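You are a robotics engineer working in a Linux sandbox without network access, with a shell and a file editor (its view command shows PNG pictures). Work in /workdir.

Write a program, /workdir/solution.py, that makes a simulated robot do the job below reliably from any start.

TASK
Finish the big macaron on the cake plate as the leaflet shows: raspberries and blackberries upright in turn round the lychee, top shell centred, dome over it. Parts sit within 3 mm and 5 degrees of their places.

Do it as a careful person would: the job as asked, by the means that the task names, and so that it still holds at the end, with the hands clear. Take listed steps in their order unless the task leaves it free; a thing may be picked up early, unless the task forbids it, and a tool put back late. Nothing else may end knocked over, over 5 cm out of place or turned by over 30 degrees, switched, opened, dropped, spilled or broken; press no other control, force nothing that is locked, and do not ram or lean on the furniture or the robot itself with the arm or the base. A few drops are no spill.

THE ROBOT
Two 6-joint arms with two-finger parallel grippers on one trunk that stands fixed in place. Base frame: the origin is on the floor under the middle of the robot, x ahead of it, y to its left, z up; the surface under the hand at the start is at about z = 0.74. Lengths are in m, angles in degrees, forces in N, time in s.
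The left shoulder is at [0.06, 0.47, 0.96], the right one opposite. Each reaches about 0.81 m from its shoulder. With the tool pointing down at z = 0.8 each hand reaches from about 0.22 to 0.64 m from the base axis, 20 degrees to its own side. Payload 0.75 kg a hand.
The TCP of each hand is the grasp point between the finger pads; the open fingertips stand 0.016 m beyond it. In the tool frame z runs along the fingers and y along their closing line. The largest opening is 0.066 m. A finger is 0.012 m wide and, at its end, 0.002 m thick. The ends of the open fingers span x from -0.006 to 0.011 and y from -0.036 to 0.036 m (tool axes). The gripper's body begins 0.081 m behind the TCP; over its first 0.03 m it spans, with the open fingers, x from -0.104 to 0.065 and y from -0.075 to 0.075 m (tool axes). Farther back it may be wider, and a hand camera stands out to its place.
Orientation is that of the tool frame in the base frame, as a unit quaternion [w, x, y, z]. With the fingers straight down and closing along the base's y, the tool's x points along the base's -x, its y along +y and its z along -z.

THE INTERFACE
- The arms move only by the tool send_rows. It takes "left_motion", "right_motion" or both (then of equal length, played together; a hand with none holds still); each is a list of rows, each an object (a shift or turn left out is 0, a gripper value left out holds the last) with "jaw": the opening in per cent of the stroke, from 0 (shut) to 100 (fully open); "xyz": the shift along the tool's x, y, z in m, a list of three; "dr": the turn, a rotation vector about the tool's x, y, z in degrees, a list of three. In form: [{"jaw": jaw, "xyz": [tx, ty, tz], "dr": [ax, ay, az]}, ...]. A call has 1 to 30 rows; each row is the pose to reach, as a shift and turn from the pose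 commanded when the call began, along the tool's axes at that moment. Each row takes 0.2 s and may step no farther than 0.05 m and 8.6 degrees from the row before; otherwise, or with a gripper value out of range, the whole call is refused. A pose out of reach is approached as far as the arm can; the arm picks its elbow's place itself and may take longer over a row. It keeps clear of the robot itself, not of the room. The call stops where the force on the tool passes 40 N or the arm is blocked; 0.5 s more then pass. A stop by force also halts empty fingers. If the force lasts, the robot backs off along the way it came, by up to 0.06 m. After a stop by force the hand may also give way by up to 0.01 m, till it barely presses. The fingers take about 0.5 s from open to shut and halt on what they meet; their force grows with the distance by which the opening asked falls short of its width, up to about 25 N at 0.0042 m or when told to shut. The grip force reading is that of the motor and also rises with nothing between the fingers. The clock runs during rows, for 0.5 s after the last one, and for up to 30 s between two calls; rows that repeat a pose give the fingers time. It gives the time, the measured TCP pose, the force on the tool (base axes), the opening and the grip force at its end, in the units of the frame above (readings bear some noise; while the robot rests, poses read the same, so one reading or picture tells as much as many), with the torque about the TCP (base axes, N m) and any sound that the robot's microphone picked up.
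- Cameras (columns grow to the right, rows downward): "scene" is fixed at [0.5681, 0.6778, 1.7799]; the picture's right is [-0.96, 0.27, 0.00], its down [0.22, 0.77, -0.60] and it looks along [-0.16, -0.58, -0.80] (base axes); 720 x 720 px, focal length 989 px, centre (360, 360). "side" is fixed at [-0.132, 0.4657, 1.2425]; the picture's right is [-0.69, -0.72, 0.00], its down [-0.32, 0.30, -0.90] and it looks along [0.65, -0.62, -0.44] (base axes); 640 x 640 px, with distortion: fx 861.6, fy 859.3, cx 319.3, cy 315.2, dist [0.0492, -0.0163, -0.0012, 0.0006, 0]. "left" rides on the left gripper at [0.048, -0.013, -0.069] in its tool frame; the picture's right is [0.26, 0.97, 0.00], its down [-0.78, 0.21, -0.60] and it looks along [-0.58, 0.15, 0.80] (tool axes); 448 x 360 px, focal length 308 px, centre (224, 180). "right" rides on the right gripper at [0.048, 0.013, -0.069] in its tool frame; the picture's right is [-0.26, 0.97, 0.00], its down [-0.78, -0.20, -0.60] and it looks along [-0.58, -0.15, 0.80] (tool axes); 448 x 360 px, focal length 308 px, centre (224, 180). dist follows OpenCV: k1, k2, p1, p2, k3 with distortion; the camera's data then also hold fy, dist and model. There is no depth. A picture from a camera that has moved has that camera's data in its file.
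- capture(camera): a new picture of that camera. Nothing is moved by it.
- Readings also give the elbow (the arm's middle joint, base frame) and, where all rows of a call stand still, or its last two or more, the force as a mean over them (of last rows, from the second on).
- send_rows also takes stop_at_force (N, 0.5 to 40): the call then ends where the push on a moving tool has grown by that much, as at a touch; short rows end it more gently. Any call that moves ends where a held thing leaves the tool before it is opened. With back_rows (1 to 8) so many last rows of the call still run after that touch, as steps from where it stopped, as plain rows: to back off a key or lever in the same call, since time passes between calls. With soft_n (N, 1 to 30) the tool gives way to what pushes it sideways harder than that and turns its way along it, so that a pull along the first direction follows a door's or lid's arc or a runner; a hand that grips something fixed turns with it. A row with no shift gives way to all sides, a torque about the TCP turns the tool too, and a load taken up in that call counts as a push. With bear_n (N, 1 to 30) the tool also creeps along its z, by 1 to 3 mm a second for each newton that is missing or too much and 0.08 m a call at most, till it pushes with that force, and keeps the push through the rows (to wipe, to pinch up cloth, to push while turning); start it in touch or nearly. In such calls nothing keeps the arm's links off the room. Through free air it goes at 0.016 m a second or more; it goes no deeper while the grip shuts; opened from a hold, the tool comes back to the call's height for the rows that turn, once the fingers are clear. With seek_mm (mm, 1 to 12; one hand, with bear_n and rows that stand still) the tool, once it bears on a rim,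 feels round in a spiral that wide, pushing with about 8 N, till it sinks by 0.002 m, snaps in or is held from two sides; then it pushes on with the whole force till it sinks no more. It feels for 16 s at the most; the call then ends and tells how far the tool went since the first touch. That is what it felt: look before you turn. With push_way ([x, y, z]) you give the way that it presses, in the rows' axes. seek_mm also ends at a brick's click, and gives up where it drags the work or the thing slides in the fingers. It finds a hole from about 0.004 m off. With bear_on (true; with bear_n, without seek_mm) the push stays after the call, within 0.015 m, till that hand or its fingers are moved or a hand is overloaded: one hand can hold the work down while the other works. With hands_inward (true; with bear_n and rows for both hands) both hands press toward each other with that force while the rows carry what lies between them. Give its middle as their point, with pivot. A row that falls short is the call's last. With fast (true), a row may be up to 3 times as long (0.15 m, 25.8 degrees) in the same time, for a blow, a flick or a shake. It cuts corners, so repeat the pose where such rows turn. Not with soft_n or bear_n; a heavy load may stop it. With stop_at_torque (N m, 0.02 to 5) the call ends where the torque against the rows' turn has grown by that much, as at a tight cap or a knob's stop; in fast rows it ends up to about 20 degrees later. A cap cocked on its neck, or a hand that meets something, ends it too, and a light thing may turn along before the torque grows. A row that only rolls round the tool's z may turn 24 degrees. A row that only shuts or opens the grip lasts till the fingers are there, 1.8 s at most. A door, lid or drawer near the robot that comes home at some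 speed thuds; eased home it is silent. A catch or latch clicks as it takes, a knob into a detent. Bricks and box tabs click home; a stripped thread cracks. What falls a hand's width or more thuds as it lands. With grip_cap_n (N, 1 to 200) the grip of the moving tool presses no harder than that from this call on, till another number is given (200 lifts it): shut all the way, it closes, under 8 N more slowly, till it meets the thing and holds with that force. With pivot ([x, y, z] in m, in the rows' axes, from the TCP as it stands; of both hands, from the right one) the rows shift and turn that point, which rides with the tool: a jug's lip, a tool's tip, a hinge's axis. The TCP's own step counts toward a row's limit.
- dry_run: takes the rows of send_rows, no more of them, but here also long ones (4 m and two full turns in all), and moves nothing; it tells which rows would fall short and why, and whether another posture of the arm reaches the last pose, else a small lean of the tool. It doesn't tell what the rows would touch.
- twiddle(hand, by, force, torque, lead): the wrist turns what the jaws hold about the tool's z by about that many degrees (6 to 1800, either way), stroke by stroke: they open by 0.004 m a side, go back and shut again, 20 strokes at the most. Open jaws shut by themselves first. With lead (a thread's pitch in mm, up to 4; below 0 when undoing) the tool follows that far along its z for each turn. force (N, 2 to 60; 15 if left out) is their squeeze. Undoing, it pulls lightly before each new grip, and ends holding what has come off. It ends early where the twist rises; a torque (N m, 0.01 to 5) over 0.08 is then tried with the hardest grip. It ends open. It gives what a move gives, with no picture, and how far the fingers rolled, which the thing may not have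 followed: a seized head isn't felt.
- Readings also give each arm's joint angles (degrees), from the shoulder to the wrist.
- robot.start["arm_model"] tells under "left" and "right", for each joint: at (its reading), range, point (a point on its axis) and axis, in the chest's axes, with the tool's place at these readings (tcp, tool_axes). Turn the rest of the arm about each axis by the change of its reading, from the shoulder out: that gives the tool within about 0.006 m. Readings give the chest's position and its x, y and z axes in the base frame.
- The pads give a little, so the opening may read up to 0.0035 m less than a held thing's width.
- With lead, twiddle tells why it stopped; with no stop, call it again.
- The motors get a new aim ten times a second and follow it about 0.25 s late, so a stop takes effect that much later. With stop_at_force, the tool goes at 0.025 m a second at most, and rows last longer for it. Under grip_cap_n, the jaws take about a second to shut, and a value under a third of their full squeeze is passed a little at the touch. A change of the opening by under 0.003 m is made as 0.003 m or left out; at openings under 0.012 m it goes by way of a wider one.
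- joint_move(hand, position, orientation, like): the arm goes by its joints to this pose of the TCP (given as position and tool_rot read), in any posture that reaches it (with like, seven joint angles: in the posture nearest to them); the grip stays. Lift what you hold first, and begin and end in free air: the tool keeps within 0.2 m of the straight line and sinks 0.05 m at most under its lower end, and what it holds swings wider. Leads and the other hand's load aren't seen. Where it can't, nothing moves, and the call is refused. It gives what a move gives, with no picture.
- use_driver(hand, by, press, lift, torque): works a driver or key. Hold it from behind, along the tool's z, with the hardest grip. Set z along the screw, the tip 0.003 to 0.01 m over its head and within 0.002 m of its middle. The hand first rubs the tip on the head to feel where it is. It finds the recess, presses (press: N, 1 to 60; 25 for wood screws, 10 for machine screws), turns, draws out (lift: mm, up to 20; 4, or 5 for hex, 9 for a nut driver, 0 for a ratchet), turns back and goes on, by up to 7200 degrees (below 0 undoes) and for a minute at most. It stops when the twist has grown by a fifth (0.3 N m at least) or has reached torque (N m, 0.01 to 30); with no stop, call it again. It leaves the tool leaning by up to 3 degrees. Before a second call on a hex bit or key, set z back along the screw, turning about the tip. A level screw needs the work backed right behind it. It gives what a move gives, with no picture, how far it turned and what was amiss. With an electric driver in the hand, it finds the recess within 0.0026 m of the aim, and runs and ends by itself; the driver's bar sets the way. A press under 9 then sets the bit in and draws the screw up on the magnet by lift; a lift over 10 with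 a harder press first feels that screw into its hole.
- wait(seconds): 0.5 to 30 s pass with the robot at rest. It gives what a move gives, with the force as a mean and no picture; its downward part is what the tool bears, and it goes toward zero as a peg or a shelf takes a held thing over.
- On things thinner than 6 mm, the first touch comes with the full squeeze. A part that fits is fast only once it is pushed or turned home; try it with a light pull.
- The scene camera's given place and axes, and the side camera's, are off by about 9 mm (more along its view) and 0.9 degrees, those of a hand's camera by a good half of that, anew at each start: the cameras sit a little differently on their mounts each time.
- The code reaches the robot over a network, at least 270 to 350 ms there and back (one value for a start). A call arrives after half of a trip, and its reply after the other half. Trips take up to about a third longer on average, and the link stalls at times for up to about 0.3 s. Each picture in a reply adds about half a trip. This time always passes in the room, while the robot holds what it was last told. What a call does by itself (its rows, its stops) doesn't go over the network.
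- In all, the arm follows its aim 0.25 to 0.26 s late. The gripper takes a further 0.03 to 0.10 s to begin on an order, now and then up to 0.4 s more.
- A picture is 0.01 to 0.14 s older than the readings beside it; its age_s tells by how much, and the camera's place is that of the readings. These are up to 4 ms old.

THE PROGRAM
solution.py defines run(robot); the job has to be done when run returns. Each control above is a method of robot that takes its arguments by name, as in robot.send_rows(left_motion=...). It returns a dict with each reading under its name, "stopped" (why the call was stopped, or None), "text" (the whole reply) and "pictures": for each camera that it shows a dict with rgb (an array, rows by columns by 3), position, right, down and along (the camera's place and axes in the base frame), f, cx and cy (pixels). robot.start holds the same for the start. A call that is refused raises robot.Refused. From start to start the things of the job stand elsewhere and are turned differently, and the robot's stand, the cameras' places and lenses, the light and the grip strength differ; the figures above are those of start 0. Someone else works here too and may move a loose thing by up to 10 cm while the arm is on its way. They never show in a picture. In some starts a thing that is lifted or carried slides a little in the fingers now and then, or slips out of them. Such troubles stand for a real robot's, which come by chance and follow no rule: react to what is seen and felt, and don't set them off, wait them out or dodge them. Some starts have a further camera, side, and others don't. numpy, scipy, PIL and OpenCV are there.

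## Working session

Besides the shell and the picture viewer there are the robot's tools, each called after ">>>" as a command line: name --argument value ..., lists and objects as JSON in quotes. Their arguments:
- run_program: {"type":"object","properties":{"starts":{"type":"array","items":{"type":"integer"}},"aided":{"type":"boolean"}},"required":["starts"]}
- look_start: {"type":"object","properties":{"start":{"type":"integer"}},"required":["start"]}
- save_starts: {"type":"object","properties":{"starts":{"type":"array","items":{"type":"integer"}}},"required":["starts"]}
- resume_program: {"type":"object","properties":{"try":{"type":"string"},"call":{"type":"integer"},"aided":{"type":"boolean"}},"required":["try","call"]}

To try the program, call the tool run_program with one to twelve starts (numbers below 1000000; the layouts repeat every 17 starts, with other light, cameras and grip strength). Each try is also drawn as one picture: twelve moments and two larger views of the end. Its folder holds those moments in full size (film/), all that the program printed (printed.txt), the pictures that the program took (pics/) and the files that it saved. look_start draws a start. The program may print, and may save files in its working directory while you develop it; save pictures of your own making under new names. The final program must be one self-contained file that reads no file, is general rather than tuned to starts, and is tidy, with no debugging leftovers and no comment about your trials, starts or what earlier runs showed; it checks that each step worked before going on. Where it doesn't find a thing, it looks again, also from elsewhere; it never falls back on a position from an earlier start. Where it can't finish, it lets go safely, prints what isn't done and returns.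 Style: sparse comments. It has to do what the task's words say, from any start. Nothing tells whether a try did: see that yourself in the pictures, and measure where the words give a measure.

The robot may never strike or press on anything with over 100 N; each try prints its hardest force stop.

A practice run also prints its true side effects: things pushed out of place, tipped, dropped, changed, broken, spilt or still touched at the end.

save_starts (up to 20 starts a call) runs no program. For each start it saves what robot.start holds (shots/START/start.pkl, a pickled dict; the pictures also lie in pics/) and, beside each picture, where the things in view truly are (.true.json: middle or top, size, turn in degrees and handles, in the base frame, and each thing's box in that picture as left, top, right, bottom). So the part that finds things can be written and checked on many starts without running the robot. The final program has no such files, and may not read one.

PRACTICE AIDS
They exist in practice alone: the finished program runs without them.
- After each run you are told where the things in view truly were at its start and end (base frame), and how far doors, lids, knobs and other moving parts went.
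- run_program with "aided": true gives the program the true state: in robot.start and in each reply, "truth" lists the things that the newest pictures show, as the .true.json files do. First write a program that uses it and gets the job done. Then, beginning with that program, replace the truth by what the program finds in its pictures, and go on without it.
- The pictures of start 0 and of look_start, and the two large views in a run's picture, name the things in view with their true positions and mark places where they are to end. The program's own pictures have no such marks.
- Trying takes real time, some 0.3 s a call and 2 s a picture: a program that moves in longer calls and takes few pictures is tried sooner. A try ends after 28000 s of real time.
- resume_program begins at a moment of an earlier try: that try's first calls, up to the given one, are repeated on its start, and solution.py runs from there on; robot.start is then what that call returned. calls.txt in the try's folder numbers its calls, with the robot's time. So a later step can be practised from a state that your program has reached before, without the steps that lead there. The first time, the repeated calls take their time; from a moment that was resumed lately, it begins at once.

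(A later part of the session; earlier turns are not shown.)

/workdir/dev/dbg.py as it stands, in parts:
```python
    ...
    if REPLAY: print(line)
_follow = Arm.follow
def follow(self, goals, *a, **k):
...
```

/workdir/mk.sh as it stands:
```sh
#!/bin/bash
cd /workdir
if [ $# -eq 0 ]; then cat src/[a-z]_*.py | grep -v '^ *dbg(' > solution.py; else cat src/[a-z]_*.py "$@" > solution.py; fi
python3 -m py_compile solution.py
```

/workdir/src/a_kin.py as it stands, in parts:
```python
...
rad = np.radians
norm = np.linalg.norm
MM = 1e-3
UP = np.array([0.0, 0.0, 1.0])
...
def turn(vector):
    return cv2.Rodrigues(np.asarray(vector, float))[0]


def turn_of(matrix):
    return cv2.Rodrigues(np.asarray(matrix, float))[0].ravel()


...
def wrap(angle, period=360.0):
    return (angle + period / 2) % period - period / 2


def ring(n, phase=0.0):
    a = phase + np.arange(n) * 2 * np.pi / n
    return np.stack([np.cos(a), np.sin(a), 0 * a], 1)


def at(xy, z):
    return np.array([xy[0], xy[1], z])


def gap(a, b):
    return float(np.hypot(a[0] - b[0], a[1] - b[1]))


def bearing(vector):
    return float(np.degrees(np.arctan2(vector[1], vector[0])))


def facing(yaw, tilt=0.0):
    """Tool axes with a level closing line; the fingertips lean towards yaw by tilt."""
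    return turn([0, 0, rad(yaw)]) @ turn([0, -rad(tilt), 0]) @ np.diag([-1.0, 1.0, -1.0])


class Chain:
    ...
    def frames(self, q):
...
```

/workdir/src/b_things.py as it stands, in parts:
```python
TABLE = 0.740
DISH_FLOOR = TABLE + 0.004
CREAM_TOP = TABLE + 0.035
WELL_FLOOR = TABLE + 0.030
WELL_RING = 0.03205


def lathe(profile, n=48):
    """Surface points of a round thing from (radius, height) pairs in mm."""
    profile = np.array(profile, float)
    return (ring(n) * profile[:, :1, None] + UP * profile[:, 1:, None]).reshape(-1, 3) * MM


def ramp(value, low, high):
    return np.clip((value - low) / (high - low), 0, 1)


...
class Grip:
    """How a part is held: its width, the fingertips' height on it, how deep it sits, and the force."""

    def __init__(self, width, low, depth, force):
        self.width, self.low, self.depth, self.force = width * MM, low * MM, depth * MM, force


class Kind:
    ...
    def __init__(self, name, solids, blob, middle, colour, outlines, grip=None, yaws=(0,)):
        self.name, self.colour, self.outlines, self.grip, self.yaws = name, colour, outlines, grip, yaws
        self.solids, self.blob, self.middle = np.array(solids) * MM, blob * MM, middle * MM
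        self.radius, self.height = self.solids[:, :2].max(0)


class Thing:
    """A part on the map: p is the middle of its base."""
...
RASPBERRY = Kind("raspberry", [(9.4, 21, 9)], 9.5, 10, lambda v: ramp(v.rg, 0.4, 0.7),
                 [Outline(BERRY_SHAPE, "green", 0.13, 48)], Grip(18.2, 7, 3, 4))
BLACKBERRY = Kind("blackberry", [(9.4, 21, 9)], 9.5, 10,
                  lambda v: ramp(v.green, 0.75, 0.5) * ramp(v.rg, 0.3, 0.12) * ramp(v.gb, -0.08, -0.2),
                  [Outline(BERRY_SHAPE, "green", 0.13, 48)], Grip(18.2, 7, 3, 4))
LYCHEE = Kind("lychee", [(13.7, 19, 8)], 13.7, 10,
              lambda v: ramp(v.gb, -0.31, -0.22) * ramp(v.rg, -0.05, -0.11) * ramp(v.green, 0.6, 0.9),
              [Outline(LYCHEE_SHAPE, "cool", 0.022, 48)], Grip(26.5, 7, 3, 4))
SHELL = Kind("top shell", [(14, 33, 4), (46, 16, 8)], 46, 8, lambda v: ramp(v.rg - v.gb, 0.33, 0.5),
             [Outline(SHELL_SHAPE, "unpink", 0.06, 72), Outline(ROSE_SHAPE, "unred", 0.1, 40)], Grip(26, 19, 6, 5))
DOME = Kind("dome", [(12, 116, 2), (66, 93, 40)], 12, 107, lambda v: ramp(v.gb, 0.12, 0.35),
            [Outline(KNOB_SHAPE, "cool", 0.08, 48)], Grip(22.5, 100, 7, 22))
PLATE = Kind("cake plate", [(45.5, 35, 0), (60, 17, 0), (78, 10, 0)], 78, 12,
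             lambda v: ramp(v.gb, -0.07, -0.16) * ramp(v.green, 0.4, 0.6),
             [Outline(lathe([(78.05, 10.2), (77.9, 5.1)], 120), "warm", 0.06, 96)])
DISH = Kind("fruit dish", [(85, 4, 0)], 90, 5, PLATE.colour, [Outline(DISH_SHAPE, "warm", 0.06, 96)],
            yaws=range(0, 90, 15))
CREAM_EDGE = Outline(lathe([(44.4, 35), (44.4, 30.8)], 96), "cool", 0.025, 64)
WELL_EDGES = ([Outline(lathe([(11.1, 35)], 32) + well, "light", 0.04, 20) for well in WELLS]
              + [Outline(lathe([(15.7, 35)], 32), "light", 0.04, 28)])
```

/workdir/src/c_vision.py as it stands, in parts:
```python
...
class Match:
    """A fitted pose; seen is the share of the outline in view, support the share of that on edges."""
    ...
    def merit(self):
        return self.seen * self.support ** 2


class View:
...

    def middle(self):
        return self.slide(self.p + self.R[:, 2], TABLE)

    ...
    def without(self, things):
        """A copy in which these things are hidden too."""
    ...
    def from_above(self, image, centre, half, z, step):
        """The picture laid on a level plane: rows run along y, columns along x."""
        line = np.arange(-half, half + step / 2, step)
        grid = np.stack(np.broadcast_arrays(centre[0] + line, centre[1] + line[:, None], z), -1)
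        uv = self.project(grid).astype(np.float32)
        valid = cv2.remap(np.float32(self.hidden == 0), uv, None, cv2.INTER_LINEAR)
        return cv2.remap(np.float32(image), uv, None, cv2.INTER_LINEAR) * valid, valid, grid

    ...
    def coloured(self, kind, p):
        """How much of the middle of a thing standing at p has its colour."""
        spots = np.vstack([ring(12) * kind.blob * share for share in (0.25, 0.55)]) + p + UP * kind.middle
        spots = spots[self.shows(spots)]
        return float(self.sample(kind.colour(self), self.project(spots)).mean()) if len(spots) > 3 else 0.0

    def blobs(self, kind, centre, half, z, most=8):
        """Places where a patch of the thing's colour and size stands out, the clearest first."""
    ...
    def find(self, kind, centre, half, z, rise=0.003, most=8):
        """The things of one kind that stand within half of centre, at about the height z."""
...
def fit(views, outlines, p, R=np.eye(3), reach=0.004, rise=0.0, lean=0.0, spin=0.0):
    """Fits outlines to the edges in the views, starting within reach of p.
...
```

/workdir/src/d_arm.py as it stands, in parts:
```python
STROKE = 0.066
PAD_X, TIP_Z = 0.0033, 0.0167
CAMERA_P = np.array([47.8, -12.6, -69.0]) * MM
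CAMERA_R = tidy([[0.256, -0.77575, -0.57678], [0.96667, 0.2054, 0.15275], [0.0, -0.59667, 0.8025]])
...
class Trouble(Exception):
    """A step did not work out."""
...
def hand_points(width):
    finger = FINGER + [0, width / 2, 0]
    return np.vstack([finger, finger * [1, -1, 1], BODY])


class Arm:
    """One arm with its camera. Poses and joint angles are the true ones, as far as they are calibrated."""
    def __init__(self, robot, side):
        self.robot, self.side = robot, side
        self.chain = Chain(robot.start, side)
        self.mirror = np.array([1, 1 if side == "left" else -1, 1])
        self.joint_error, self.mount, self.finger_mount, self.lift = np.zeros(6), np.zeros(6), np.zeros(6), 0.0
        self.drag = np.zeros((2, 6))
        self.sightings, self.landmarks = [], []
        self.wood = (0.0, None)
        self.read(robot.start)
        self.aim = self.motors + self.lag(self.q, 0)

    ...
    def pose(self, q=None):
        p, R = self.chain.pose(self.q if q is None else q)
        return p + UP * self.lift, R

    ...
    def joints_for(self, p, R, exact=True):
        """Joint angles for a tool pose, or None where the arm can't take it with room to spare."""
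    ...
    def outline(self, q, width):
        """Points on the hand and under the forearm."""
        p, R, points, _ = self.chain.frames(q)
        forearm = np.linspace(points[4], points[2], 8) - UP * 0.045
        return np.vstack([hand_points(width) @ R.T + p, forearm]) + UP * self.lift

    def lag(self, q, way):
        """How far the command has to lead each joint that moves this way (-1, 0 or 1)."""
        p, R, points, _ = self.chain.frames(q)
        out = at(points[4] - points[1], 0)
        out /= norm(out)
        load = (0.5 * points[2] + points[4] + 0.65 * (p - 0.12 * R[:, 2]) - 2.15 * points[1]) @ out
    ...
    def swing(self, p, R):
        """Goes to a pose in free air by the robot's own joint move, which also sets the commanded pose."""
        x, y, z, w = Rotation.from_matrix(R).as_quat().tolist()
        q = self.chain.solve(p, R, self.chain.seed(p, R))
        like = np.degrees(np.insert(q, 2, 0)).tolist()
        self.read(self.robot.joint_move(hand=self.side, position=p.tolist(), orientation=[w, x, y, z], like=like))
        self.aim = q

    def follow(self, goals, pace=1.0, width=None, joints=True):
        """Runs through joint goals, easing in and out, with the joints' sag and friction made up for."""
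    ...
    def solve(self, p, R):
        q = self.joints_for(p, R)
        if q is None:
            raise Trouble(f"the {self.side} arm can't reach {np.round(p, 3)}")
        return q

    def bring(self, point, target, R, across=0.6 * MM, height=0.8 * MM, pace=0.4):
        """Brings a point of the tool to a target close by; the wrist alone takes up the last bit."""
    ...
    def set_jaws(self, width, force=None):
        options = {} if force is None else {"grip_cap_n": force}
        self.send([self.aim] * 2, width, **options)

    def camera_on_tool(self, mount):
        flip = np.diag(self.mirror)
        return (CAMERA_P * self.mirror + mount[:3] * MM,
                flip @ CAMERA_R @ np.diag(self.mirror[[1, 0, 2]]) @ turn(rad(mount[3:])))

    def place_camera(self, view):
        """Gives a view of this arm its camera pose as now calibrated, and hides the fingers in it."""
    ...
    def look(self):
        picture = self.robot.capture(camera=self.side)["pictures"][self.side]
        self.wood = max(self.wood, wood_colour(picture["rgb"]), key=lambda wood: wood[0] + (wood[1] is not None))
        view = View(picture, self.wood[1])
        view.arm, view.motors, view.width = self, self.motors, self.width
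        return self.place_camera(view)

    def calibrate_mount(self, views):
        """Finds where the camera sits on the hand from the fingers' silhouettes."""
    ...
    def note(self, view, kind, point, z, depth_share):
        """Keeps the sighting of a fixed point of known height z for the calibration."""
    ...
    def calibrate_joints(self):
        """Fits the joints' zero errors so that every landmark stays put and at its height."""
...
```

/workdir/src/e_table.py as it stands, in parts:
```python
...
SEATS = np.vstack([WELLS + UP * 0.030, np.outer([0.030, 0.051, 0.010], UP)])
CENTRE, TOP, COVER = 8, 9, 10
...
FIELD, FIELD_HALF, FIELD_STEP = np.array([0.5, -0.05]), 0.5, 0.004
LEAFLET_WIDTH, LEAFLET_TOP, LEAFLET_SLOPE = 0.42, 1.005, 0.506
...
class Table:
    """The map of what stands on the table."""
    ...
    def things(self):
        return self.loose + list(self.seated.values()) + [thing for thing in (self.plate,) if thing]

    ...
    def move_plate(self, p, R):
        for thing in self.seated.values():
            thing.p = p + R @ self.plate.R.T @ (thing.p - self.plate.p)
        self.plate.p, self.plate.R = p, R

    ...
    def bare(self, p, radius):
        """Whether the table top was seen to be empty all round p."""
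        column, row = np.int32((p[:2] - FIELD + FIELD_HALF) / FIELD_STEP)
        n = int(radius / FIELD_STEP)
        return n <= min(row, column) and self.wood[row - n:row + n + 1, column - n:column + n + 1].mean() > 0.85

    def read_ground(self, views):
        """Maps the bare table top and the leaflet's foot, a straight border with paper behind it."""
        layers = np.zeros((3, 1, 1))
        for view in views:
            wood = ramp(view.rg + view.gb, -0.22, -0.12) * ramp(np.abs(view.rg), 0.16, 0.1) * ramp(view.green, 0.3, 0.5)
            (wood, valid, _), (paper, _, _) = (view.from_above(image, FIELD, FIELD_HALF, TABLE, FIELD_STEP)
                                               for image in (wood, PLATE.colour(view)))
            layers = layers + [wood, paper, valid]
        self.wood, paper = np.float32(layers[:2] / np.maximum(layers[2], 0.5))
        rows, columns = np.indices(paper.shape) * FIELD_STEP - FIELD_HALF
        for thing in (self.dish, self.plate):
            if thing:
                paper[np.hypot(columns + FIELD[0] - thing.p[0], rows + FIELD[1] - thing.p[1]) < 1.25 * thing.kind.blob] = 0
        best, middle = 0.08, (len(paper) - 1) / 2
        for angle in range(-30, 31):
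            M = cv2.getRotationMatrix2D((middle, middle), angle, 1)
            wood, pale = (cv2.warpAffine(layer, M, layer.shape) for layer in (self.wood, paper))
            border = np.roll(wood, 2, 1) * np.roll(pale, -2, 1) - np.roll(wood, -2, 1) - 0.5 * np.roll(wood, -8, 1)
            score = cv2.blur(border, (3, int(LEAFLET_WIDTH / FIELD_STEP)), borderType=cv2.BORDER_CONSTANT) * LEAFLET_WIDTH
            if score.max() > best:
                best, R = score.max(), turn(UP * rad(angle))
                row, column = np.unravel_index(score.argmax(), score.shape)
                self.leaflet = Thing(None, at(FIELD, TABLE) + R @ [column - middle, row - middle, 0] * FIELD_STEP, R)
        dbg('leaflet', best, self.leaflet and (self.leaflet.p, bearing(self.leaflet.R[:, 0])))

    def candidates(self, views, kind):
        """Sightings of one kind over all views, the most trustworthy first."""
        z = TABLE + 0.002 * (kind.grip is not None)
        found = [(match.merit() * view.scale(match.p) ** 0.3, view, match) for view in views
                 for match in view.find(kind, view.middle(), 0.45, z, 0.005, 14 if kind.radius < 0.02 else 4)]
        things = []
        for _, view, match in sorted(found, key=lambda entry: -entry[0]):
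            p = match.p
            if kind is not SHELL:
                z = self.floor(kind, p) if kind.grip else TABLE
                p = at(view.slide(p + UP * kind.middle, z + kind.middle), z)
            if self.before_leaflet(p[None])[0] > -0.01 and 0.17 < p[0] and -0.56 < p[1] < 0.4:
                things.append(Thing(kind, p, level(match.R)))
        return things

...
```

```bash
cd /workdir; python3 - <<'E'
p='/workdir/src/b_things.py'; s=open(p).read()
s=s.replace('''    """How a part is held: its width, the fingertips' height on it, how deep it sits, and the force."""

    def __init__(self, width, low, depth, force):
        self.width, self.low, self.depth, self.force = width * MM, low * MM, depth * MM, force
''','''    """How a part is held, in mm: its width, the fingertips' height on it, how deep it sits between the pads,
    how much wider the jaws go to let go, and how high above its place it arrives. The force is in N."""

    def __init__(self, width, low, depth, release, hover, force):
        self.width, self.low, self.depth, self.release, self.hover = np.array([width, low, depth, release, hover]) * MM
        self.force = force

    def base(self, tilt):
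        """Where the base of the upright part lies in the tool frame."""
        height = self.low + 0.005 * abs(np.sin(rad(tilt))) + self.depth * np.cos(rad(tilt))
        return np.array([PAD_X, 0, TIP_Z - self.depth]) - facing(0, tilt)[2] * height
''')
s=s.replace('Grip(18.2, 7, 3, 4)','Grip(18.2, 7, 3, 7, 28, 4)').replace('Grip(26.5, 7, 3, 4)','Grip(26.5, 8, 3, 5, 28, 4)').replace('Grip(26, 19, 6, 5)','Grip(26, 19, 6, 12, 20, 5)').replace('Grip(22.5, 100, 7, 22)','Grip(22.5, 100, 7, 14, 88, 22)')
s=s.replace('''        self.radius, self.height = self.solids[:, :2].max(0)
''','''        self.radius, self.height = self.solids[:, :2].max(0)
        radius, top, rounding = solids[-1]
        self.hull = lathe([(radius, 0), (radius, top - rounding), (radius - rounding, top), (radius / 2, 0)], 24)
''')
s=s.replace('''WELL_FLOOR = TABLE + 0.030
''','').replace('''CREAM_TOP = TABLE + 0.035
''','').replace('''WELL_RING = 0.03205
''','''WELL_RING = 0.03205
STROKE, PAD_X, TIP_Z = 0.066, 0.0033, 0.0167
''')
open(p,'w').write(s)

p='/workdir/src/d_arm.py'; s=open(p).read()
s=s.replace('''STROKE = 0.066
PAD_X, TIP_Z = 0.0033, 0.0167
''','')
s=s.replace('''        self.wood = (0.0, None)
''','''        self.wood = (0.0, None)
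        self.load = None
''')
s=s.replace('''        """Points on the hand and under the forearm."""
        p, R, points, _ = self.chain.frames(q)
        forearm = np.linspace(points[4], points[2], 8) - UP * 0.045
        return np.vstack([hand_points(width) @ R.T + p, forearm]) + UP * self.lift
''','''        """Points on the hand and under the forearm."""
        p, R, points, _ = self.chain.frames(q)
        forearm = np.linspace(points[4], points[2], 8) - UP * 0.045
        return np.vstack([hand_points(width) @ R.T + p, forearm]) + UP * self.lift

    def carried(self, q=None):
        """The part in the hand, in the base frame."""
        p, R = self.pose(q)
        return Thing(self.load.kind, p + R @ self.load.p, R @ self.load.R)
''')
open(p,'w').write(s)

p='/workdir/src/c_vision.py'; s=open(p).read()
s=s.replace('''    def middle(self):''','''    def settle(self, kind, p, z):
        """The base of a thing, its distance weighed between its size in the picture and the floor z."""
        ray = p + UP * kind.middle - self.p
        size, floor = (0.008 + 0.05 * MM / kind.blob) ** -2, (ray[2] / MM) ** 2
        return p + ray * floor / (size + floor) * (z - p[2]) / ray[2]

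    def middle(self):''')
open(p,'w').write(s)

p='/workdir/src/e_table.py'; s=open(p).read()
a=s.index('    def read_ground'); b=s.index('    def candidates')
s=s[:a]+'''    def read_ground(self, views):
        """Maps the bare table top and the leaflet's foot, a straight border with paper behind it."""
        wood, seen, borders = 0, 0, []
        for view in views:
            colours = (ramp(view.rg + view.gb, -0.22, -0.12) * ramp(np.abs(view.rg), 0.16, 0.1) * ramp(view.green, 0.3, 0.5),
                       PLATE.colour(view) * ramp(view.green, 0.7, 0.95))
            (near, valid, grid), (paper, _, _) = (view.from_above(colour, FIELD, FIELD_HALF, TABLE, FIELD_STEP)
                                                  for colour in colours)
            wood, seen = wood + near, seen + valid
            borders.append(np.roll(near, 2, 1) * np.roll(paper, -2, 1))
        self.wood, border = wood / np.maximum(seen, 0.5), np.max(borders, axis=0)
        for thing in filter(None, (self.dish, self.plate)):
            border[norm(grid[..., :2] - thing.p[:2], axis=-1) < 1.25 * thing.kind.blob] = 0
        evidence = np.float32(border * ramp(grid[..., 0], 0.95, 0.8) - np.roll(self.wood, -8, 1))
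        best, middle = 0.08, (len(border) - 1) / 2
        for angle in range(-30, 31):
            turned = cv2.warpAffine(evidence, cv2.getRotationMatrix2D((middle, middle), angle, 1), evidence.shape)
            score = cv2.blur(turned, (3, int(LEAFLET_WIDTH / FIELD_STEP)), borderType=cv2.BORDER_CONSTANT) * LEAFLET_WIDTH
            if score.max() > best:
                best, R = score.max(), turn(UP * rad(angle))
                row, column = np.unravel_index(score.argmax(), score.shape)
                self.leaflet = Thing(None, at(FIELD, TABLE) + R @ [column - middle, row - middle, 0] * FIELD_STEP, R)
        dbg('leaflet', best, self.leaflet and (self.leaflet.p, bearing(self.leaflet.R[:, 0])))

'''+s[b:]
s+='''
    def fit_plate(self, view, search=False, lean=0.3):
        """The plate's pose from its rim, the cream's edge and the empty wells."""
        view = view.without(self.loose + list(self.seated.values()))
        body = [PLATE.outlines[0], CREAM_EDGE]
        wells = [edge for k, edge in enumerate(WELL_EDGES) if k not in self.seated]
        match = fit([view], body, self.plate.p, self.plate.R, 0.02 if search else 0.005, 0.003, lean)
        turns = np.arange(-20, 21, 5) if search and len(wells) > 1 else [0]
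        return max((fit([view], body + wells, match.p, turn(UP * rad(angle)) @ match.R, 0.002, 0.003, lean,
                        3 if search else 0.5) for angle in turns), key=Match.merit)
'''
open(p,'w').write(s)
E
cat > src/f_plan.py <<'E'
HOVER = 0.028
APPROACH = 0.018
TILTS = (0, 6, 12, 17, 22, 26, 30, 34, 38, 42, 46, 50)


def watch_offset(R, hover):
    """From where a part is looked at: above it and drawn back along the fingers."""
    return UP * hover - at(R[:, 2], 0) * min(hover, HOVER) * 1.2


class Leg:
    """One pick and one put by one arm; the tool keeps its tilt, so the part stays upright."""

    def __init__(self, cost=np.inf, arm=None, tilt=0, thing=None, pick_yaw=0, goal=None, put_yaw=0):
        self.cost, self.arm, self.tilt, self.thing = cost, arm, tilt, thing
        self.pick_yaw, self.goal, self.put_yaw = pick_yaw, goal, put_yaw


class Goal:
    """A place to put a part: a seat on the plate, or a resting place on the way."""

    def __init__(self, p, seat=None, cost=0.0):
        self.p, self.seat, self.cost = p, seat, cost


class Planner:
    """Chooses arm, tilt and yaw for moving a part, given the map as it is now."""

    def __init__(self, table, arms):
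        self.table, self.arms, self.known = table, arms, {}

    def stance_cost(self, arm, kind, p, R, tilt, picking, skip):
        grip, base = kind.grip, kind.grip.base(tilt)
        width = grip.width + (APPROACH if picking else grip.release)
        hover = HOVER if picking else grip.hover
        offsets = (UP * 0, UP * hover / 2, UP * hover, watch_offset(R, hover))
        postures = [arm.joints_for(p + offset - R @ base, R, exact=False) for offset in offsets]
        if any(q is None for q in postures):
            return np.inf
        there = copy.copy(self.table)
        target = Thing(kind, p)
        there.loose = [thing for thing in there.loose if thing is not skip] + [target]
        there.seated = {k: thing for k, thing in there.seated.items() if thing is not skip}
        room = min(there.room(arm.outline(q, width), gripped=target) for q in postures)
        straight = min(q[4] for q in postures)
        return np.inf if room < 0 else 2 * ramp(room, 0.004, 0) ** 2 + 2 * ramp(straight, rad(35), rad(10)) ** 2

    def stance(self, arm, thing, p, tilt, picking):
        """The cheapest yaw for the tool over p, as (cost, yaw)."""
        key = (arm.side, id(thing), tuple(p), tilt, picking)
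        if key not in self.known:
            outward, best = bearing(p - arm.chain.shoulder), (np.inf, 0)
            for aside in sorted(range(-150, 151, 6), key=abs):
                cost = (aside / 70) ** 2 * (1 + abs(tilt) / 20)
                if cost >= best[0]:
                    break
                cost += self.stance_cost(arm, thing.kind, p, facing(outward + aside, tilt), tilt, picking, thing)
                best = min(best, (cost, outward + aside))
            self.known[key] = best
        return self.known[key]

    def leg(self, thing, source, goals, limit=np.inf):
        """The cheapest way to take the thing from source to one of the goals."""
        best = Leg(limit)
        for tilt, arm in itertools.product(TILTS, self.arms):
            cost = (tilt / 17) ** 2
            if cost >= best.cost:
                break
            pick_cost, pick_yaw = self.stance(arm, thing, source, tilt, True)
            for goal in goals:
                if cost + pick_cost + goal.cost < best.cost:
                    put_cost, put_yaw = self.stance(arm, thing, goal.p, tilt, False)
                    total = cost + pick_cost + put_cost + goal.cost
                    if total < best.cost:
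                        best = Leg(total, arm, tilt, thing, pick_yaw, goal, put_yaw)
        return best if best.arm else Leg()

    def resting_places(self, thing):
        """Free places where a part can wait for the other hand: in the dish if it fits, else on the table."""
        table, kind, goals = self.table, thing.kind, []
        if kind.radius < 0.02 and table.dish:
            spots = [table.dish.p + table.dish.R @ [x, y, 0] for x, y in itertools.product(np.linspace(-0.054, 0.054, 5), repeat=2)]
            goals += [Goal(at(spot, DISH_FLOOR), cost=2.5) for spot in spots]
        spots = [np.array([x, y, TABLE]) for x in np.arange(0.26, 0.6, 0.04) for y in np.arange(-0.3, 0.15, 0.04)]
        goals += [Goal(spot, cost=8.0) for spot in spots if table.bare(spot, kind.radius + 0.025)]
        others = [other for other in table.things() if other is not thing]
        return [goal for goal in goals if gap(goal.p, thing.p) > 0.04
                and all(gap(goal.p, other.p) > other.kind.radius + kind.radius + 0.016 for other in others)]

    def next_leg(self, things, goals):
        """The first leg of the cheapest way to get one of the things to one of the goals."""
        best = Leg()
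        for thing in things:
            best = min(best, self.leg(thing, thing.p, goals, best.cost), key=lambda leg: leg.cost)
        total = best.cost
        for thing in things:
            def stretch(place):
                return sum(max(0.55, min(max(gap(arm.chain.shoulder, p) for p in (place.p, end)) for arm in self.arms))
                           for end in (thing.p, goals[0].p))

            places = sorted(self.resting_places(thing), key=stretch) if total > 2.5 else []
            for cost in sorted({place.cost for place in places}):
                for place in [place for place in places if place.cost == cost][:3]:
                    first = self.leg(thing, thing.p, [place], total)
                    second = self.leg(thing, place.p, goals, total - first.cost) if first.arm else first
                    if first.cost + second.cost < total:
                        best, total = first, first.cost + second.cost
        dbg('plan', total, best.arm and (best.arm.side, best.thing.kind.name, best.thing.p, 'tilt', best.tilt, 'yaw', round(best.pick_yaw), round(best.put_yaw), 'seat', best.goal.seat, best.goal.p))
        return best

    def route(self, arm, goal, width):
        """Joint waypoints to the goal posture, no higher than it takes to keep clear of everything."""
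        def room(q):
            points = arm.outline(q, width)
            if arm.load:
                load = arm.carried(q)
                points = np.vstack([points, load.kind.hull @ load.R.T + load.p])
            return self.table.room(points)

        def raised(q, z):
            p, R = arm.pose(q)
            inward = at(arm.chain.shoulder - p, 0)
            options = (arm.joints_for(at(p + inward * share, z), R) for share in np.arange(0, 0.4, 0.03))
            return next((option for option in options if option is not None), q) if z > p[2] else q

        ends = [(arm.pose(q)[0], room(q)) for q in (arm.q, goal)]
        best = (-0.004, None)
        for rise in (0, 0.015, 0.03, 0.05, 0.07, 0.1, 0.13, 0.17, 0.22):
            z = min(p[2] for p, _ in ends) + rise
            path, slack = [arm.q, raised(arm.q, z), raised(goal, z), goal], np.inf
            for a, b in zip(path, path[1:]):
                for q in np.linspace(a, b, int(np.abs(b - a).max() / rad(2)) + 2):
                    wanted = min(0.012, *(near + 0.15 * norm(arm.pose(q)[0] - p) for p, near in ends))
                    slack = min(slack, room(q) - wanted)
            if slack > best[0]:
                best = (slack, [b for a, b in zip(path, path[1:]) if np.abs(b - a).max() > 1e-6])
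            if slack > -0.001:
                break
        if best[1] is None:
            raise Trouble(f"no clear way for the {arm.side} arm")
        return best[1]

    def viewpoint(self, arm, target, aside, tilt, distance):
        """A posture in the clear from which the camera looks at the target, or None."""
        offset, axes = arm.camera_on_tool(arm.mount)
        outward = bearing(target - arm.chain.shoulder)
        for farther, more, share in itertools.product((0, 0.04, 0.08, 0.14), (0, 8, 16, 24), (1, 0.5)):
            R = facing(outward + aside * share, tilt + more)
            q = arm.joints_for(target - R @ (offset + axes[:, 2] * (distance + farther)), R)
            if q is not None and self.table.room(arm.outline(q, STROKE)) > 0.025:
                return q
        return None
E
cat > src/g_job.py <<'E'
SURVEY_BEARINGS = {"left": (28, 45, 62), "right": (62, 45, 26, 5)}


class Job:
    def __init__(self, robot):
        self.robot = robot
        self.arms = [Arm(robot, side) for side in ("left", "right")]
        self.table = Table()
        self.calibrated = set()

    def planner(self):
        return Planner(self.table, self.arms)

    def station(self, arm, inward, reach=0.3, z=1.0, tilt=-3):
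        yaw = -inward * arm.mirror[1]
        return at(arm.chain.shoulder + turn(UP * rad(yaw))[:, 0] * reach, z), facing(yaw, tilt)

    def travel(self, arm, goal, width=None):
        """Moves an arm through free air, after the other one has made way."""
        for other in self.arms:
            if other is not arm and not other.parked:
                self.park(other)
        self.go(arm, goal, width)
        arm.parked = False

    def go(self, arm, goal, width=None):
        path = self.planner().route(arm, goal, max(arm.width, width or 0))
        if path:
            arm.follow(path, width=width)

    def park(self, arm):
        self.go(arm, arm.solve(*self.station(arm, 5, 0.27, tilt=0)))
        arm.parked = True

    def survey(self):
        """Pictures of the whole table from both hands."""
        views = []
        for arm in self.arms:
            for inward in SURVEY_BEARINGS[arm.side]:
                self.travel(arm, arm.solve(*self.station(arm, inward)), STROKE)
                views.append(arm.look())
        return views

    def look_at(self, arm, target, aside=0, tilt=0, distance=0.22):
        q = self.planner().viewpoint(arm, target, aside, tilt, distance)
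        if q is None:
            return []
        self.travel(arm, q, STROKE)
        return [arm.look()]

    def sight(self, view):
        """Notes the berries and the plate in a view as landmarks."""
        for kind in (RASPBERRY, BLACKBERRY):
            for match in view.find(kind, self.table.dish.p, 0.13, DISH_FLOOR, rise=0.01):
                if match.merit() > 0.6 and match.seen > 0.9:
                    view.arm.note(view, kind, match.p + UP * kind.middle, DISH_FLOOR + kind.middle, 0.025)
        for rough in view.find(PLATE, self.table.plate.p, 0.06, TABLE, rise=0.01, most=2)[:1]:
            scratch = Table()
            scratch.plate = Thing(PLATE, rough.p, rough.R)
            match = scratch.fit_plate(view, search=True, lean=3)
            dbg('  plate', match.p, match.seen, match.support, np.degrees(turn_of(match.R)))
            if match.seen > 0.7 and match.support > 0.7:
                for point in ring(8) * 0.06 + UP * 0.025:
                    view.arm.note(view, PLATE, match.p + match.R @ point, TABLE + 0.025, 0.015)

    def calibrate(self, arm):
        """Looks at the dish and the plate from several sides to find the errors of the arm's readings."""
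        near, far = sorted((self.table.dish, self.table.plate), key=lambda thing: gap(thing.p, arm.chain.shoulder))
        views = []
        for thing, aside, tilt, distance in ((near, 0, 5, 0.3), (near, 35, 0, 0.24), (near, -35, 0, 0.24),
                                             (near, 0, 22, 0.22), (near, 0, 0, 0.19), (far, 0, 10, 0.25)):
            for view in self.look_at(arm, thing.p + UP * 0.02, aside, tilt, distance):
                views.append(view)
                self.sight(view)
                if arm.sightings:
                    misfit = arm.calibrate_joints()
                    dbg('cal', arm.side, len(arm.sightings), len(arm.landmarks), misfit, np.degrees(arm.joint_error), arm.lift * 1e3)
        return views

    def align_arms(self, views):
        """Sets the two shoulder joints' zeros so that both hands see the plate and the dish in one place."""
        rows, misses = list(np.eye(2) * 0.002 / rad(0.6)), [0, 0]
        for kind in (PLATE, DISH):
            seen = [self.table.candidates([view for view in views if view.arm is arm], kind) for arm in self.arms]
            if all(seen) and gap(seen[0][0].p, seen[1][0].p) < 0.035:
                p = seen[0][0].p
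                levers = [np.cross(arm.chain.axes[0], p - arm.chain.shoulder)[:2] for arm in self.arms]
                rows += list(np.c_[levers[0], -levers[1]])
                misses += list((seen[1][0].p - p)[:2])
        for arm, change in zip(self.arms, np.linalg.lstsq(np.array(rows), np.array(misses), rcond=None)[0]):
            arm.joint_error[0] += change
        dbg('align', np.array(misses) * 1e3, [np.degrees(arm.joint_error[0]) for arm in self.arms])

    def read(self, views):
        self.table.read([view.arm.place_camera(view) for view in views])
        dbg('map', [(t.kind.name[:4], (t.p * 1e3).round().astype(int).tolist()) for t in self.table.things() + [self.table.dish] if t])

    def prepare(self):
        for arm in self.arms[::-1]:
            arm.swing(*self.station(arm, 5, 0.27, tilt=0))
            arm.parked = True
        views = self.survey()
        for arm in self.arms:
            own = [view for view in views if view.arm is arm]
            self.travel(arm, arm.solve(*self.station(arm, 30, tilt=-20)), 0.036)
            if not arm.calibrate_mount(own[-2:] + [arm.look()]):
                raise Trouble(f"the {arm.side} camera doesn't see its fingers")
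        self.read(views)
        for arm in self.arms[::-1]:
            views += self.calibrate(arm)
        self.align_arms([view.arm.place_camera(view) for view in views])
        self.read(views)

    def locate(self, view, thing, half):
        """Finds a thing near its place on the map and puts it right."""
        kind, others = thing.kind, [other for other in self.table.things() if other not in (thing, self.table.plate)]
        view = view.without(other for other in others if norm(other.p - view.p) < norm(thing.p - view.p))
        starts = [thing.p] + (view.blobs(kind, thing.p, half, thing.p[2], 3) if half else [])
        match = max((fit([view], kind.outlines, p, reach=0.004, rise=0.004, lean=2 * (kind is SHELL)) for p in starts),
                    key=Match.merit)
        p = match.p if kind is SHELL else view.settle(kind, match.p, thing.floor)
        dbg(' locate', kind.name, (p - thing.p) * 1e3, 'dz', (match.p[2] - thing.floor) * 1e3, match.seen, match.support, view.coloured(kind, match.p))
        if match.seen < 0.25 or match.support < 0.5 or view.coloured(kind, match.p) < 0.3 or norm(p - thing.p) > half + 0.006:
            raise Trouble(f"the {kind.name} isn't where it was")
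        thing.p = p
        return match

    def vertical(self, arm, point, R, start, end):
        """Waypoints that take a point of the tool straight up or down."""
        steps = int(norm(end - start) / 0.035) + 1
        return [arm.solve(p - R @ point, R) for p in np.linspace(start, end, steps + 1)]

    def pick(self, leg):
        arm, thing, kind = leg.arm, leg.thing, leg.thing.kind
        R, base = facing(leg.pick_yaw, leg.tilt), kind.grip.base(leg.tilt)
        thing.floor = self.table.floor(kind, thing.p)
        self.travel(arm, arm.solve(thing.p + watch_offset(R, HOVER) - R @ base, R), kind.grip.width + APPROACH)
        self.locate(arm.look(), thing, 0.022)
        arm.follow(self.vertical(arm, base, R, thing.p + UP * HOVER, thing.p + UP * 0.002), 0.6)
        self.locate(arm.look(), thing, 0)
        ok = arm.bring(base, thing.p, R, across=0.8 * MM)
        arm.set_jaws(0, kind.grip.force)
        dbg(' closed', ok, arm.width)
        if abs(arm.width - kind.grip.width) > 0.005:
            raise Trouble(f"the {kind.name} wasn't caught")
        match = self.locate(arm.look(), thing, 0)
        p, tool = arm.pose()
        arm.load = Thing(kind, tool.T @ (thing.p - p), tool.T @ (match.R if kind is SHELL else np.eye(3)))
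        arm.load.bias = tool.T @ (thing.p - match.p)
        dbg(' held', (arm.load.p - base) * 1e3)
        self.table.loose.remove(thing)
        arm.follow(self.vertical(arm, arm.load.p, R, thing.p, thing.p + UP * HOVER)[1:], 0.6)

    def check_load(self, arm, view):
        """Finds the part in the fingers again, as it may have slid."""
        load, (p, R), held = arm.load, arm.pose(), arm.carried()
        match = fit([view], load.kind.outlines, held.p - R @ load.bias, held.R, 0.003, 0.004, 2 * (load.kind is SHELL))
        dbg(' in hand', (R.T @ (match.p - p) + load.bias - load.p) * 1e3, match.seen, match.support, arm.width)
        if match.seen > 0.3 and match.support > 0.55:
            load.p, load.R = R.T @ (match.p - p) + load.bias, R.T @ match.R

    def check_plate(self, view, search=False):
        match = self.table.fit_plate(view, search)
        dbg(' plate', (match.p - self.table.plate.p) * 1e3, bearing((match.R @ self.table.plate.R.T)[:, 0]), match.seen, match.support)
        if match.seen > 0.1 and match.support > 0.55:
            self.table.move_plate(match.p, match.R)
            return True
        return False

    def put(self, leg):
        arm, seat, kind = leg.arm, leg.goal.seat, leg.arm.load.kind
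        R, hover = facing(leg.put_yaw, leg.tilt), kind.grip.hover

        def aim():
            view = arm.look()
            self.check_load(arm, view)
            if seat is not None:
                self.check_plate(view.without([arm.carried()] if kind is not DOME else []))
            return leg.goal.p if seat is None else self.table.seat(seat)

        self.travel(arm, arm.solve(leg.goal.p + watch_offset(R, hover) - R @ arm.load.p, R))
        target = aim()
        arm.follow(self.vertical(arm, arm.load.p, R, target + UP * hover, target + UP * 0.008), 0.6)
        target = aim()
        ok = arm.bring(arm.load.p, target + UP * 0.007, R, height=1.5 * MM)
        ok = arm.bring(arm.load.p, target + UP * 0.001, R), ok
        thing = arm.carried()
        dbg(' down', ok, (thing.p - target) * 1e3)
        arm.set_jaws(arm.width + kind.grip.release)
        base, arm.load = arm.load.p, None
        thing.p[2], thing.R, thing.floor = target[2], np.eye(3), target[2]
        if seat is None:
            self.table.loose.append(thing)
        else:
            self.table.seated[seat] = thing
        arm.follow(self.vertical(arm, base, R, target, target + UP * HOVER)[1:] + [arm.solve(target + watch_offset(R, HOVER) - R @ base, R)], 0.6)
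        view = arm.look()
        try:
            self.locate(view, thing, 0)
        except Trouble:
            pass
        dbg(' placed', (thing.p - target) * 1e3)
        dbg('TRUTH', truth_report())

    def inspect_plate(self, arm):
        for view in self.look_at(arm, self.table.plate.p + UP * 0.025, distance=0.2):
            self.check_plate(view, search=True)

    def serve(self, kind, seats):
        """Fills the seats with parts of one kind."""
        table = self.table
        while any(k not in table.seated for k in seats):
            goals = [Goal(table.seat(k), k) for k in seats if k not in table.seated]
            leg = self.planner().next_leg([thing for thing in table.loose if thing.kind is kind], goals)
            if leg.arm is None:
                raise Trouble(f"no {kind.name} can be brought to the plate")
            self.pick(leg)
            self.put(leg)

    def work(self):
        table = self.table
        self.prepare()
        arm = min(self.arms, key=lambda arm: gap(arm.chain.shoulder, table.plate.p))
        self.inspect_plate(arm)
        slant = wrap(bearing(table.plate.R[:, 0]) - bearing(table.plate.p - arm.chain.shoulder), 90)
        first = int(abs(slant) > 22.5)
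        self.serve(RASPBERRY, range(first, 8, 2))
        self.serve(BLACKBERRY, range(1 - first, 8, 2))
        self.serve(LYCHEE, [CENTRE])
        self.inspect_plate(arm)
        self.serve(SHELL, [TOP])
        self.inspect_plate(arm)
        self.serve(DOME, [COVER])
        self.inspect_plate(arm)
        for arm in self.arms:
            self.park(arm)


def run(robot):
    Job(robot).work()
E
python3 - <<'E'
p='/workdir/dev/dbg.py'; s=open(p).read()
s=s.replace('''_follow = Arm.follow''','''def truth_report():
    T = TAP.truth or []; P = [t for t in T if t['name'] == 'cake plate']
    if not P: return ''
    c = np.array(P[0]['centre']); out = []
    for t in T:
        d = np.array(t['centre']) - c
        if t is not P[0] and np.hypot(*d[:2]) < .06:
            k = min(range(9), key=lambda k: gap(turn(UP * rad(P[0]['yaw'])) @ SEATS[k], d))
            out.append('%s %.1f t%s z%.0f' % (t['name'][:4], 1e3 * gap(turn(UP * rad(P[0]['yaw'])) @ SEATS[k], d), t['tilt'], t['foot_top_z'][0] * 1e3))
    return '; '.join(out)
_follow = Arm.follow''')
open(p,'w').write(s)
E
./mk.sh dev/dbg.py
cat > /tmp/t.py <<'E'
exec(open('/workdir/dev/off.py').read())
names={'raspberry':RASPBERRY,'blackberry':BLACKBERRY,'peeled lychee':LYCHEE,'rose topped shell':SHELL,'cake dome':DOME}
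class Rb: pass
_dbg=dbg
for s in map(int,sys.argv[1:]):
    rb=Rb(); rb.start=pickle.load(open(f'/workdir/shots/{s}/start.pkl','rb'))
    T=list({(t['name'],tuple(t['centre'])):t for f in glob.glob(f'/workdir/shots/{s}/pics/*.true.json') for t in json.load(open(f))['things']}.values())
    tb=Table(); arms=[Arm(rb,k) for k in('left','right')]; tb.wood=np.ones((251,251))
    for t in T:
        p=at(t['centre'],t['foot_top_z'][0]); R=turn(UP*rad(t['yaw']))
        if t['name'] in names: tb.loose.append(Thing(names[t['name']],p))
        if t['name']=='cake plate': tb.plate=Thing(PLATE,p,R)
        if t['name']=='fruit dish': tb.dish=Thing(DISH,p,R)
        if t['name']=='leaflet': R=turn(UP*rad(t['yaw']+90)); tb.leaflet=Thing(None,p-.0965*R[:,0],R)
    if not tb.plate or not tb.dish: print(s,'incomplete'); continue
    g=np.indices((251,251))*.004-.5; tb.wood[np.maximum(np.abs(g[1]+.5-tb.dish.p[0]),np.abs(g[0]-.05-tb.dish.p[1]))<.095]=0
    arm=min(arms,key=lambda a:gap(a.chain.shoulder,tb.plate.p)); first=int(abs(wrap(bearing(tb.plate.R[:,0])-bearing(tb.plate.p-arm.chain.shoulder),90))>22.5)
    dbg=lambda *a:None; line=f'{s}:'; t0=time.time()
    for kind,seats in((RASPBERRY,range(first,8,2)),(BLACKBERRY,range(1-first,8,2)),(LYCHEE,[8]),(SHELL,[9]),(DOME,[10])):
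        line+=' |'; n=0
        while any(k not in tb.seated for k in seats) and n<12:
            n+=1
            leg=Planner(tb,arms).next_leg([t for t in tb.loose if t.kind is kind],[Goal(tb.seat(k),k) for k in seats if k not in tb.seated])
            if not leg.arm: line+=' NONE'; break
            leg.thing.p=leg.goal.p; line+=f" {leg.arm.side[0]}{leg.tilt}"+('' if leg.goal.seat is not None else 'd' if leg.goal.cost<5 else 'T')
            a=wrap(leg.put_yaw-bearing(leg.goal.p-leg.arm.chain.shoulder)); line+=f'({a:.0f})' if abs(a)>20 else ''
            if leg.goal.seat is not None: tb.loose.remove(leg.thing); tb.seated[leg.goal.seat]=leg.thing
    print(line,'%.0fs'%(time.time()-t0),flush=True)
E
(python3 /tmp/t.py 0 1 2 3 4 5 6 7 8 > /tmp/o1 & python3 /tmp/t.py 9 10 11 12 13 14 15 16 > /tmp/o2; wait; cat /tmp/o1 /tmp/o2)
```

```text
0: | r17 l22 r30 l0d r17 | r22 l0d r17 r30(-42) l0d r17(-42) | l0d r17 | r0 | r6 10s
1: | l6 l17 l17 l26 | l12 l12(36) l22 l26(30) | l17 | r0 | r6 4s
2: | l17 l22 l26 l0d r17 | l22 l22(42) r26(24) l0d r17(-30) | l26 | r0 | r17 6s
3: | r0 l0 l6(-90) l22(-72) | l6 l0(72) l0d r0(-60) r46(60) | l12(-60) | r0 | r0 27s
4: | l0 l0 l0 l0 | l0 l0 l0(42) l0(48) | l0 | r0 | r0 7s
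5: | r6 r22(-30) l0d r6 l0d r6 | r17 r22(-36) l0d r6(42) l6d r6(48) | l0d r6 | r0 | r0 8s
6: | r38 l38 l0T r0 l0d r38(24) | l0d r38(-24) l0d r38(24) l0T r6(24) l12T(-24) r6(-24) | l0T r12 | r12 | r17 32s
7: | r0 r12 r22(-24) l0d r0 | r12 r17 l0d r0(-36) l0d r0(-42) | r22 | r0 | r0 8s
8: | r0 r12 l0d r0 l0d r0 | r6 r17 l6d r0(30) r26(36) | r22 | r0 | r0 7s
9: | l0 l0 l0 l6 | l0 l0(30) l6(-24) l6(36) | l0 | r0 | r0 6s
10: | r0 r12 l0d r0 l0d r0 | r6 r17 l0d r0(36) l0d r0(42) | r22 | r0 | r0 8s
11: | r12 l17 r22 l0d r12 | r17 l22(24) l22(-36) l0d r12(-48) | l26 | r0 | r0 7s
12: | l12 l17 l17 l26 | l12(-24) l12(30) l26(-24) l26(24) | l17 | r42(-24) | r17 4s
13: | l12 l17 l22 l30 | l17 l12(30) l26 l30(30) | l17 | r0 | r6 4s
14: | l0 l0 l0 l0 | l0 l0 l0(48) l0(54) | l0 | r12 | r17 7s
15: | r6 r22 l0d r6 l0d r12 | r12 r17 l0d r6(-36) l0d r12(-42) | r26 | r0 | r6 8s
16: | r17 r26 l0d r12 l0d r12 | r26 l26 l0d r12 l0d r12(42) | l0d r12 | r0 | r12 10s
```

>>> run_program --starts '[4,1,10]' --aided true

```text
start 4: the program ran to its end; ended at 661 s after 325 calls; force stops 0; side effects: none; picture: runs/009_start4/film.png
truly, at the start (base frame, m): cake plate middle [0.373, 0.001, 0.757], turned -82.0 degrees; raspberry middle [0.312, 0.261, 0.754], turned -86.0 degrees; blackberry middle [0.371, 0.164, 0.754], turned -36.0 degrees; raspberry middle [0.316, 0.211, 0.754], turned 14.0 degrees; blackberry middle [0.414, 0.269, 0.754], turned 64.0 degrees; raspberry middle [0.32, 0.16, 0.754], turned 114.0 degrees; blackberry middle [0.418, 0.218, 0.754], turned 164.0 degrees; raspberry middle [0.363, 0.265, 0.754], turned -146.0 degrees; blackberry middle [0.422, 0.168, 0.754], turned -96.0 degrees; peeled lychee middle [0.367, 0.214, 0.753], turned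 -86.0 degrees; rose topped shell middle [0.31, -0.206, 0.76], turned 0.0 degrees; cake dome middle [0.492, -0.268, 0.798], turned -146.0 degrees; fruit dish middle [0.367, 0.214, 0.745], turned -86.0 degrees; shell saucer middle [0.323, -0.25, 0.742], turned -95.0 degrees; leaflet middle [0.727, -0.136, 0.873], turned -91.0 degrees
truly, at the end (base frame, m): cake plate middle [0.372, 0.001, 0.757], turned -83.0 degrees; raspberry middle [0.392, 0.026, 0.78], turned -99.0 degrees; blackberry middle [0.34, -0.003, 0.78], turned -50.0 degrees; raspberry middle [0.354, -0.025, 0.78], turned 0.0 degrees; blackberry middle [0.376, -0.031, 0.78], turned 103.0 degrees; raspberry middle [0.398, -0.019, 0.78], turned 110.0 degrees; blackberry middle [0.405, 0.004, 0.78], turned 107.0 degrees; raspberry middle [0.347, 0.019, 0.78], turned -168.0 degrees; blackberry middle [0.367, 0.033, 0.78], turned -74.0 degrees; peeled lychee middle [0.373, -0.002, 0.779], turned -125.0 degrees; rose topped shell middle [0.372, 0.0, 0.807], turned 10.0 degrees; cake dome middle [0.373, 0.001, 0.808], turned -114.0 degrees; green macaron box middle [0.325, -0.555, 0.762], turned -2.0 degrees; address label middle [0.505, -0.6, 0.815], turned -90.0 degrees; pink macaron box middle [0.325, -0.638, 0.762], turned 1.0 degrees; shell saucer middle [0.323, -0.25, 0.742], turned -95.0 degrees
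calls 325 pics 89 time 660.4

start 1: the program ran to its end; ended at 732 s after 368 calls; force stops 0; side effects: none; picture: runs/009_start1/film.png
truly, at the start (base frame, m): cake plate middle [0.452, -0.041, 0.757], turned -90.0 degrees; raspberry middle [0.401, 0.208, 0.754], turned -89.0 degrees; blackberry middle [0.453, 0.106, 0.754], turned -39.0 degrees; raspberry middle [0.402, 0.157, 0.754], turned 11.0 degrees; blackberry middle [0.503, 0.209, 0.754], turned 61.0 degrees; raspberry middle [0.402, 0.106, 0.754], turned 111.0 degrees; blackberry middle [0.504, 0.158, 0.754], turned 161.0 degrees; raspberry middle [0.452, 0.208, 0.754], turned -149.0 degrees; blackberry middle [0.504, 0.107, 0.754], turned -99.0 degrees; peeled lychee middle [0.453, 0.157, 0.753], turned -89.0 degrees; rose topped shell middle [0.287, -0.062, 0.757], turned -119.0 degrees; cake dome middle [0.534, -0.301, 0.798], turned 50.0 degrees; shell saucer middle [0.32, -0.245, 0.742], turned -90.0 degrees; fruit dish middle [0.453, 0.157, 0.745], turned -89.0 degrees
truly, at the end (base frame, m): cake plate middle [0.452, -0.041, 0.757], turned -88.0 degrees; raspberry middle [0.43, -0.019, 0.78], turned -104.0 degrees; blackberry middle [0.456, -0.076, 0.781], turned -56.0 degrees; raspberry middle [0.475, -0.062, 0.78], turned -35.0 degrees; blackberry middle [0.419, -0.041, 0.78], turned 20.0 degrees; raspberry middle [0.473, -0.017, 0.78], turned 110.0 degrees; blackberry middle [0.451, -0.009, 0.78], turned -178.0 degrees; raspberry middle [0.429, -0.065, 0.78], turned -176.0 degrees; blackberry middle [0.485, -0.039, 0.78], turned -134.0 degrees; peeled lychee middle [0.453, -0.043, 0.779], turned -135.0 degrees; rose topped shell middle [0.451, -0.041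, 0.807], turned -132.0 degrees; cake dome middle [0.451, -0.041, 0.808], turned 78.0 degrees; green macaron box middle [0.325, -0.605, 0.762], turned -2.0 degrees; address label middle [0.505, -0.65, 0.815], turned -90.0 degrees; shell saucer middle [0.32, -0.245, 0.742], turned -90.0 degrees; pink macaron box middle [0.325, -0.688, 0.762], turned 1.0 degrees
calls 368 pics 91 time 732.1

start 10: the program ran to its end; ended at 847 s after 438 calls; force stops 0; side effects: none; picture: runs/009_start10/film.png
truly, at the start (base frame, m): cake plate middle [0.412, -0.122, 0.757], turned 10.0 degrees; raspberry middle [0.336, 0.154, 0.754], turned -93.0 degrees; blackberry middle [0.382, 0.05, 0.754], turned -43.0 degrees; raspberry middle [0.334, 0.103, 0.754], turned 7.0 degrees; blackberry middle [0.438, 0.149, 0.754], turned 57.0 degrees; raspberry middle [0.331, 0.052, 0.754], turned 107.0 degrees; blackberry middle [0.436, 0.098, 0.754], turned 157.0 degrees; raspberry middle [0.387, 0.152, 0.754], turned -153.0 degrees; blackberry middle [0.433, 0.047, 0.754], turned -103.0 degrees; peeled lychee middle [0.385, 0.101, 0.753], turned -93.0 degrees; rose topped shell middle [0.347, -0.348, 0.76], turned 71.0 degrees; cake dome middle [0.541, -0.339, 0.798], turned 98.0 degrees; fruit dish middle [0.385, 0.101, 0.745], turned -93.0 degrees; shell saucer middle [0.37, -0.307, 0.742], turned -115.0 degrees
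truly, at the end (base frame, m): cake plate middle [0.416, -0.117, 0.757], turned 9.0 degrees; raspberry middle [0.397, -0.144, 0.78], turned -120.0 degrees; blackberry middle [0.412, -0.084, 0.78], turned -84.0 degrees; raspberry middle [0.434, -0.091, 0.78], turned -14.0 degrees; blackberry middle [0.447, -0.113, 0.78], turned 61.0 degrees; raspberry middle [0.39, -0.098, 0.78], turned 93.0 degrees; blackberry middle [0.385, -0.121, 0.78], turned 157.0 degrees; raspberry middle [0.443, -0.137, 0.78], turned 174.0 degrees; blackberry middle [0.42, -0.149, 0.78], turned -135.0 degrees; peeled lychee middle [0.417, -0.115, 0.779], turned -103.0 degrees; rose topped shell middle [0.415, -0.117, 0.807], turned 92.0 degrees; cake dome middle [0.416, -0.116, 0.808], turned 127.0 degrees; shell saucer middle [0.37, -0.307, 0.742], turned -115.0 degrees; green macaron box middle [0.375, -0.655, 0.762], turned -2.0 degrees; pink macaron box middle [0.375, -0.738, 0.762], turned 1.0 degrees; address label middle [0.555, -0.7, 0.815], turned -90.0 degrees
calls 438 pics 113 time 846.5
```

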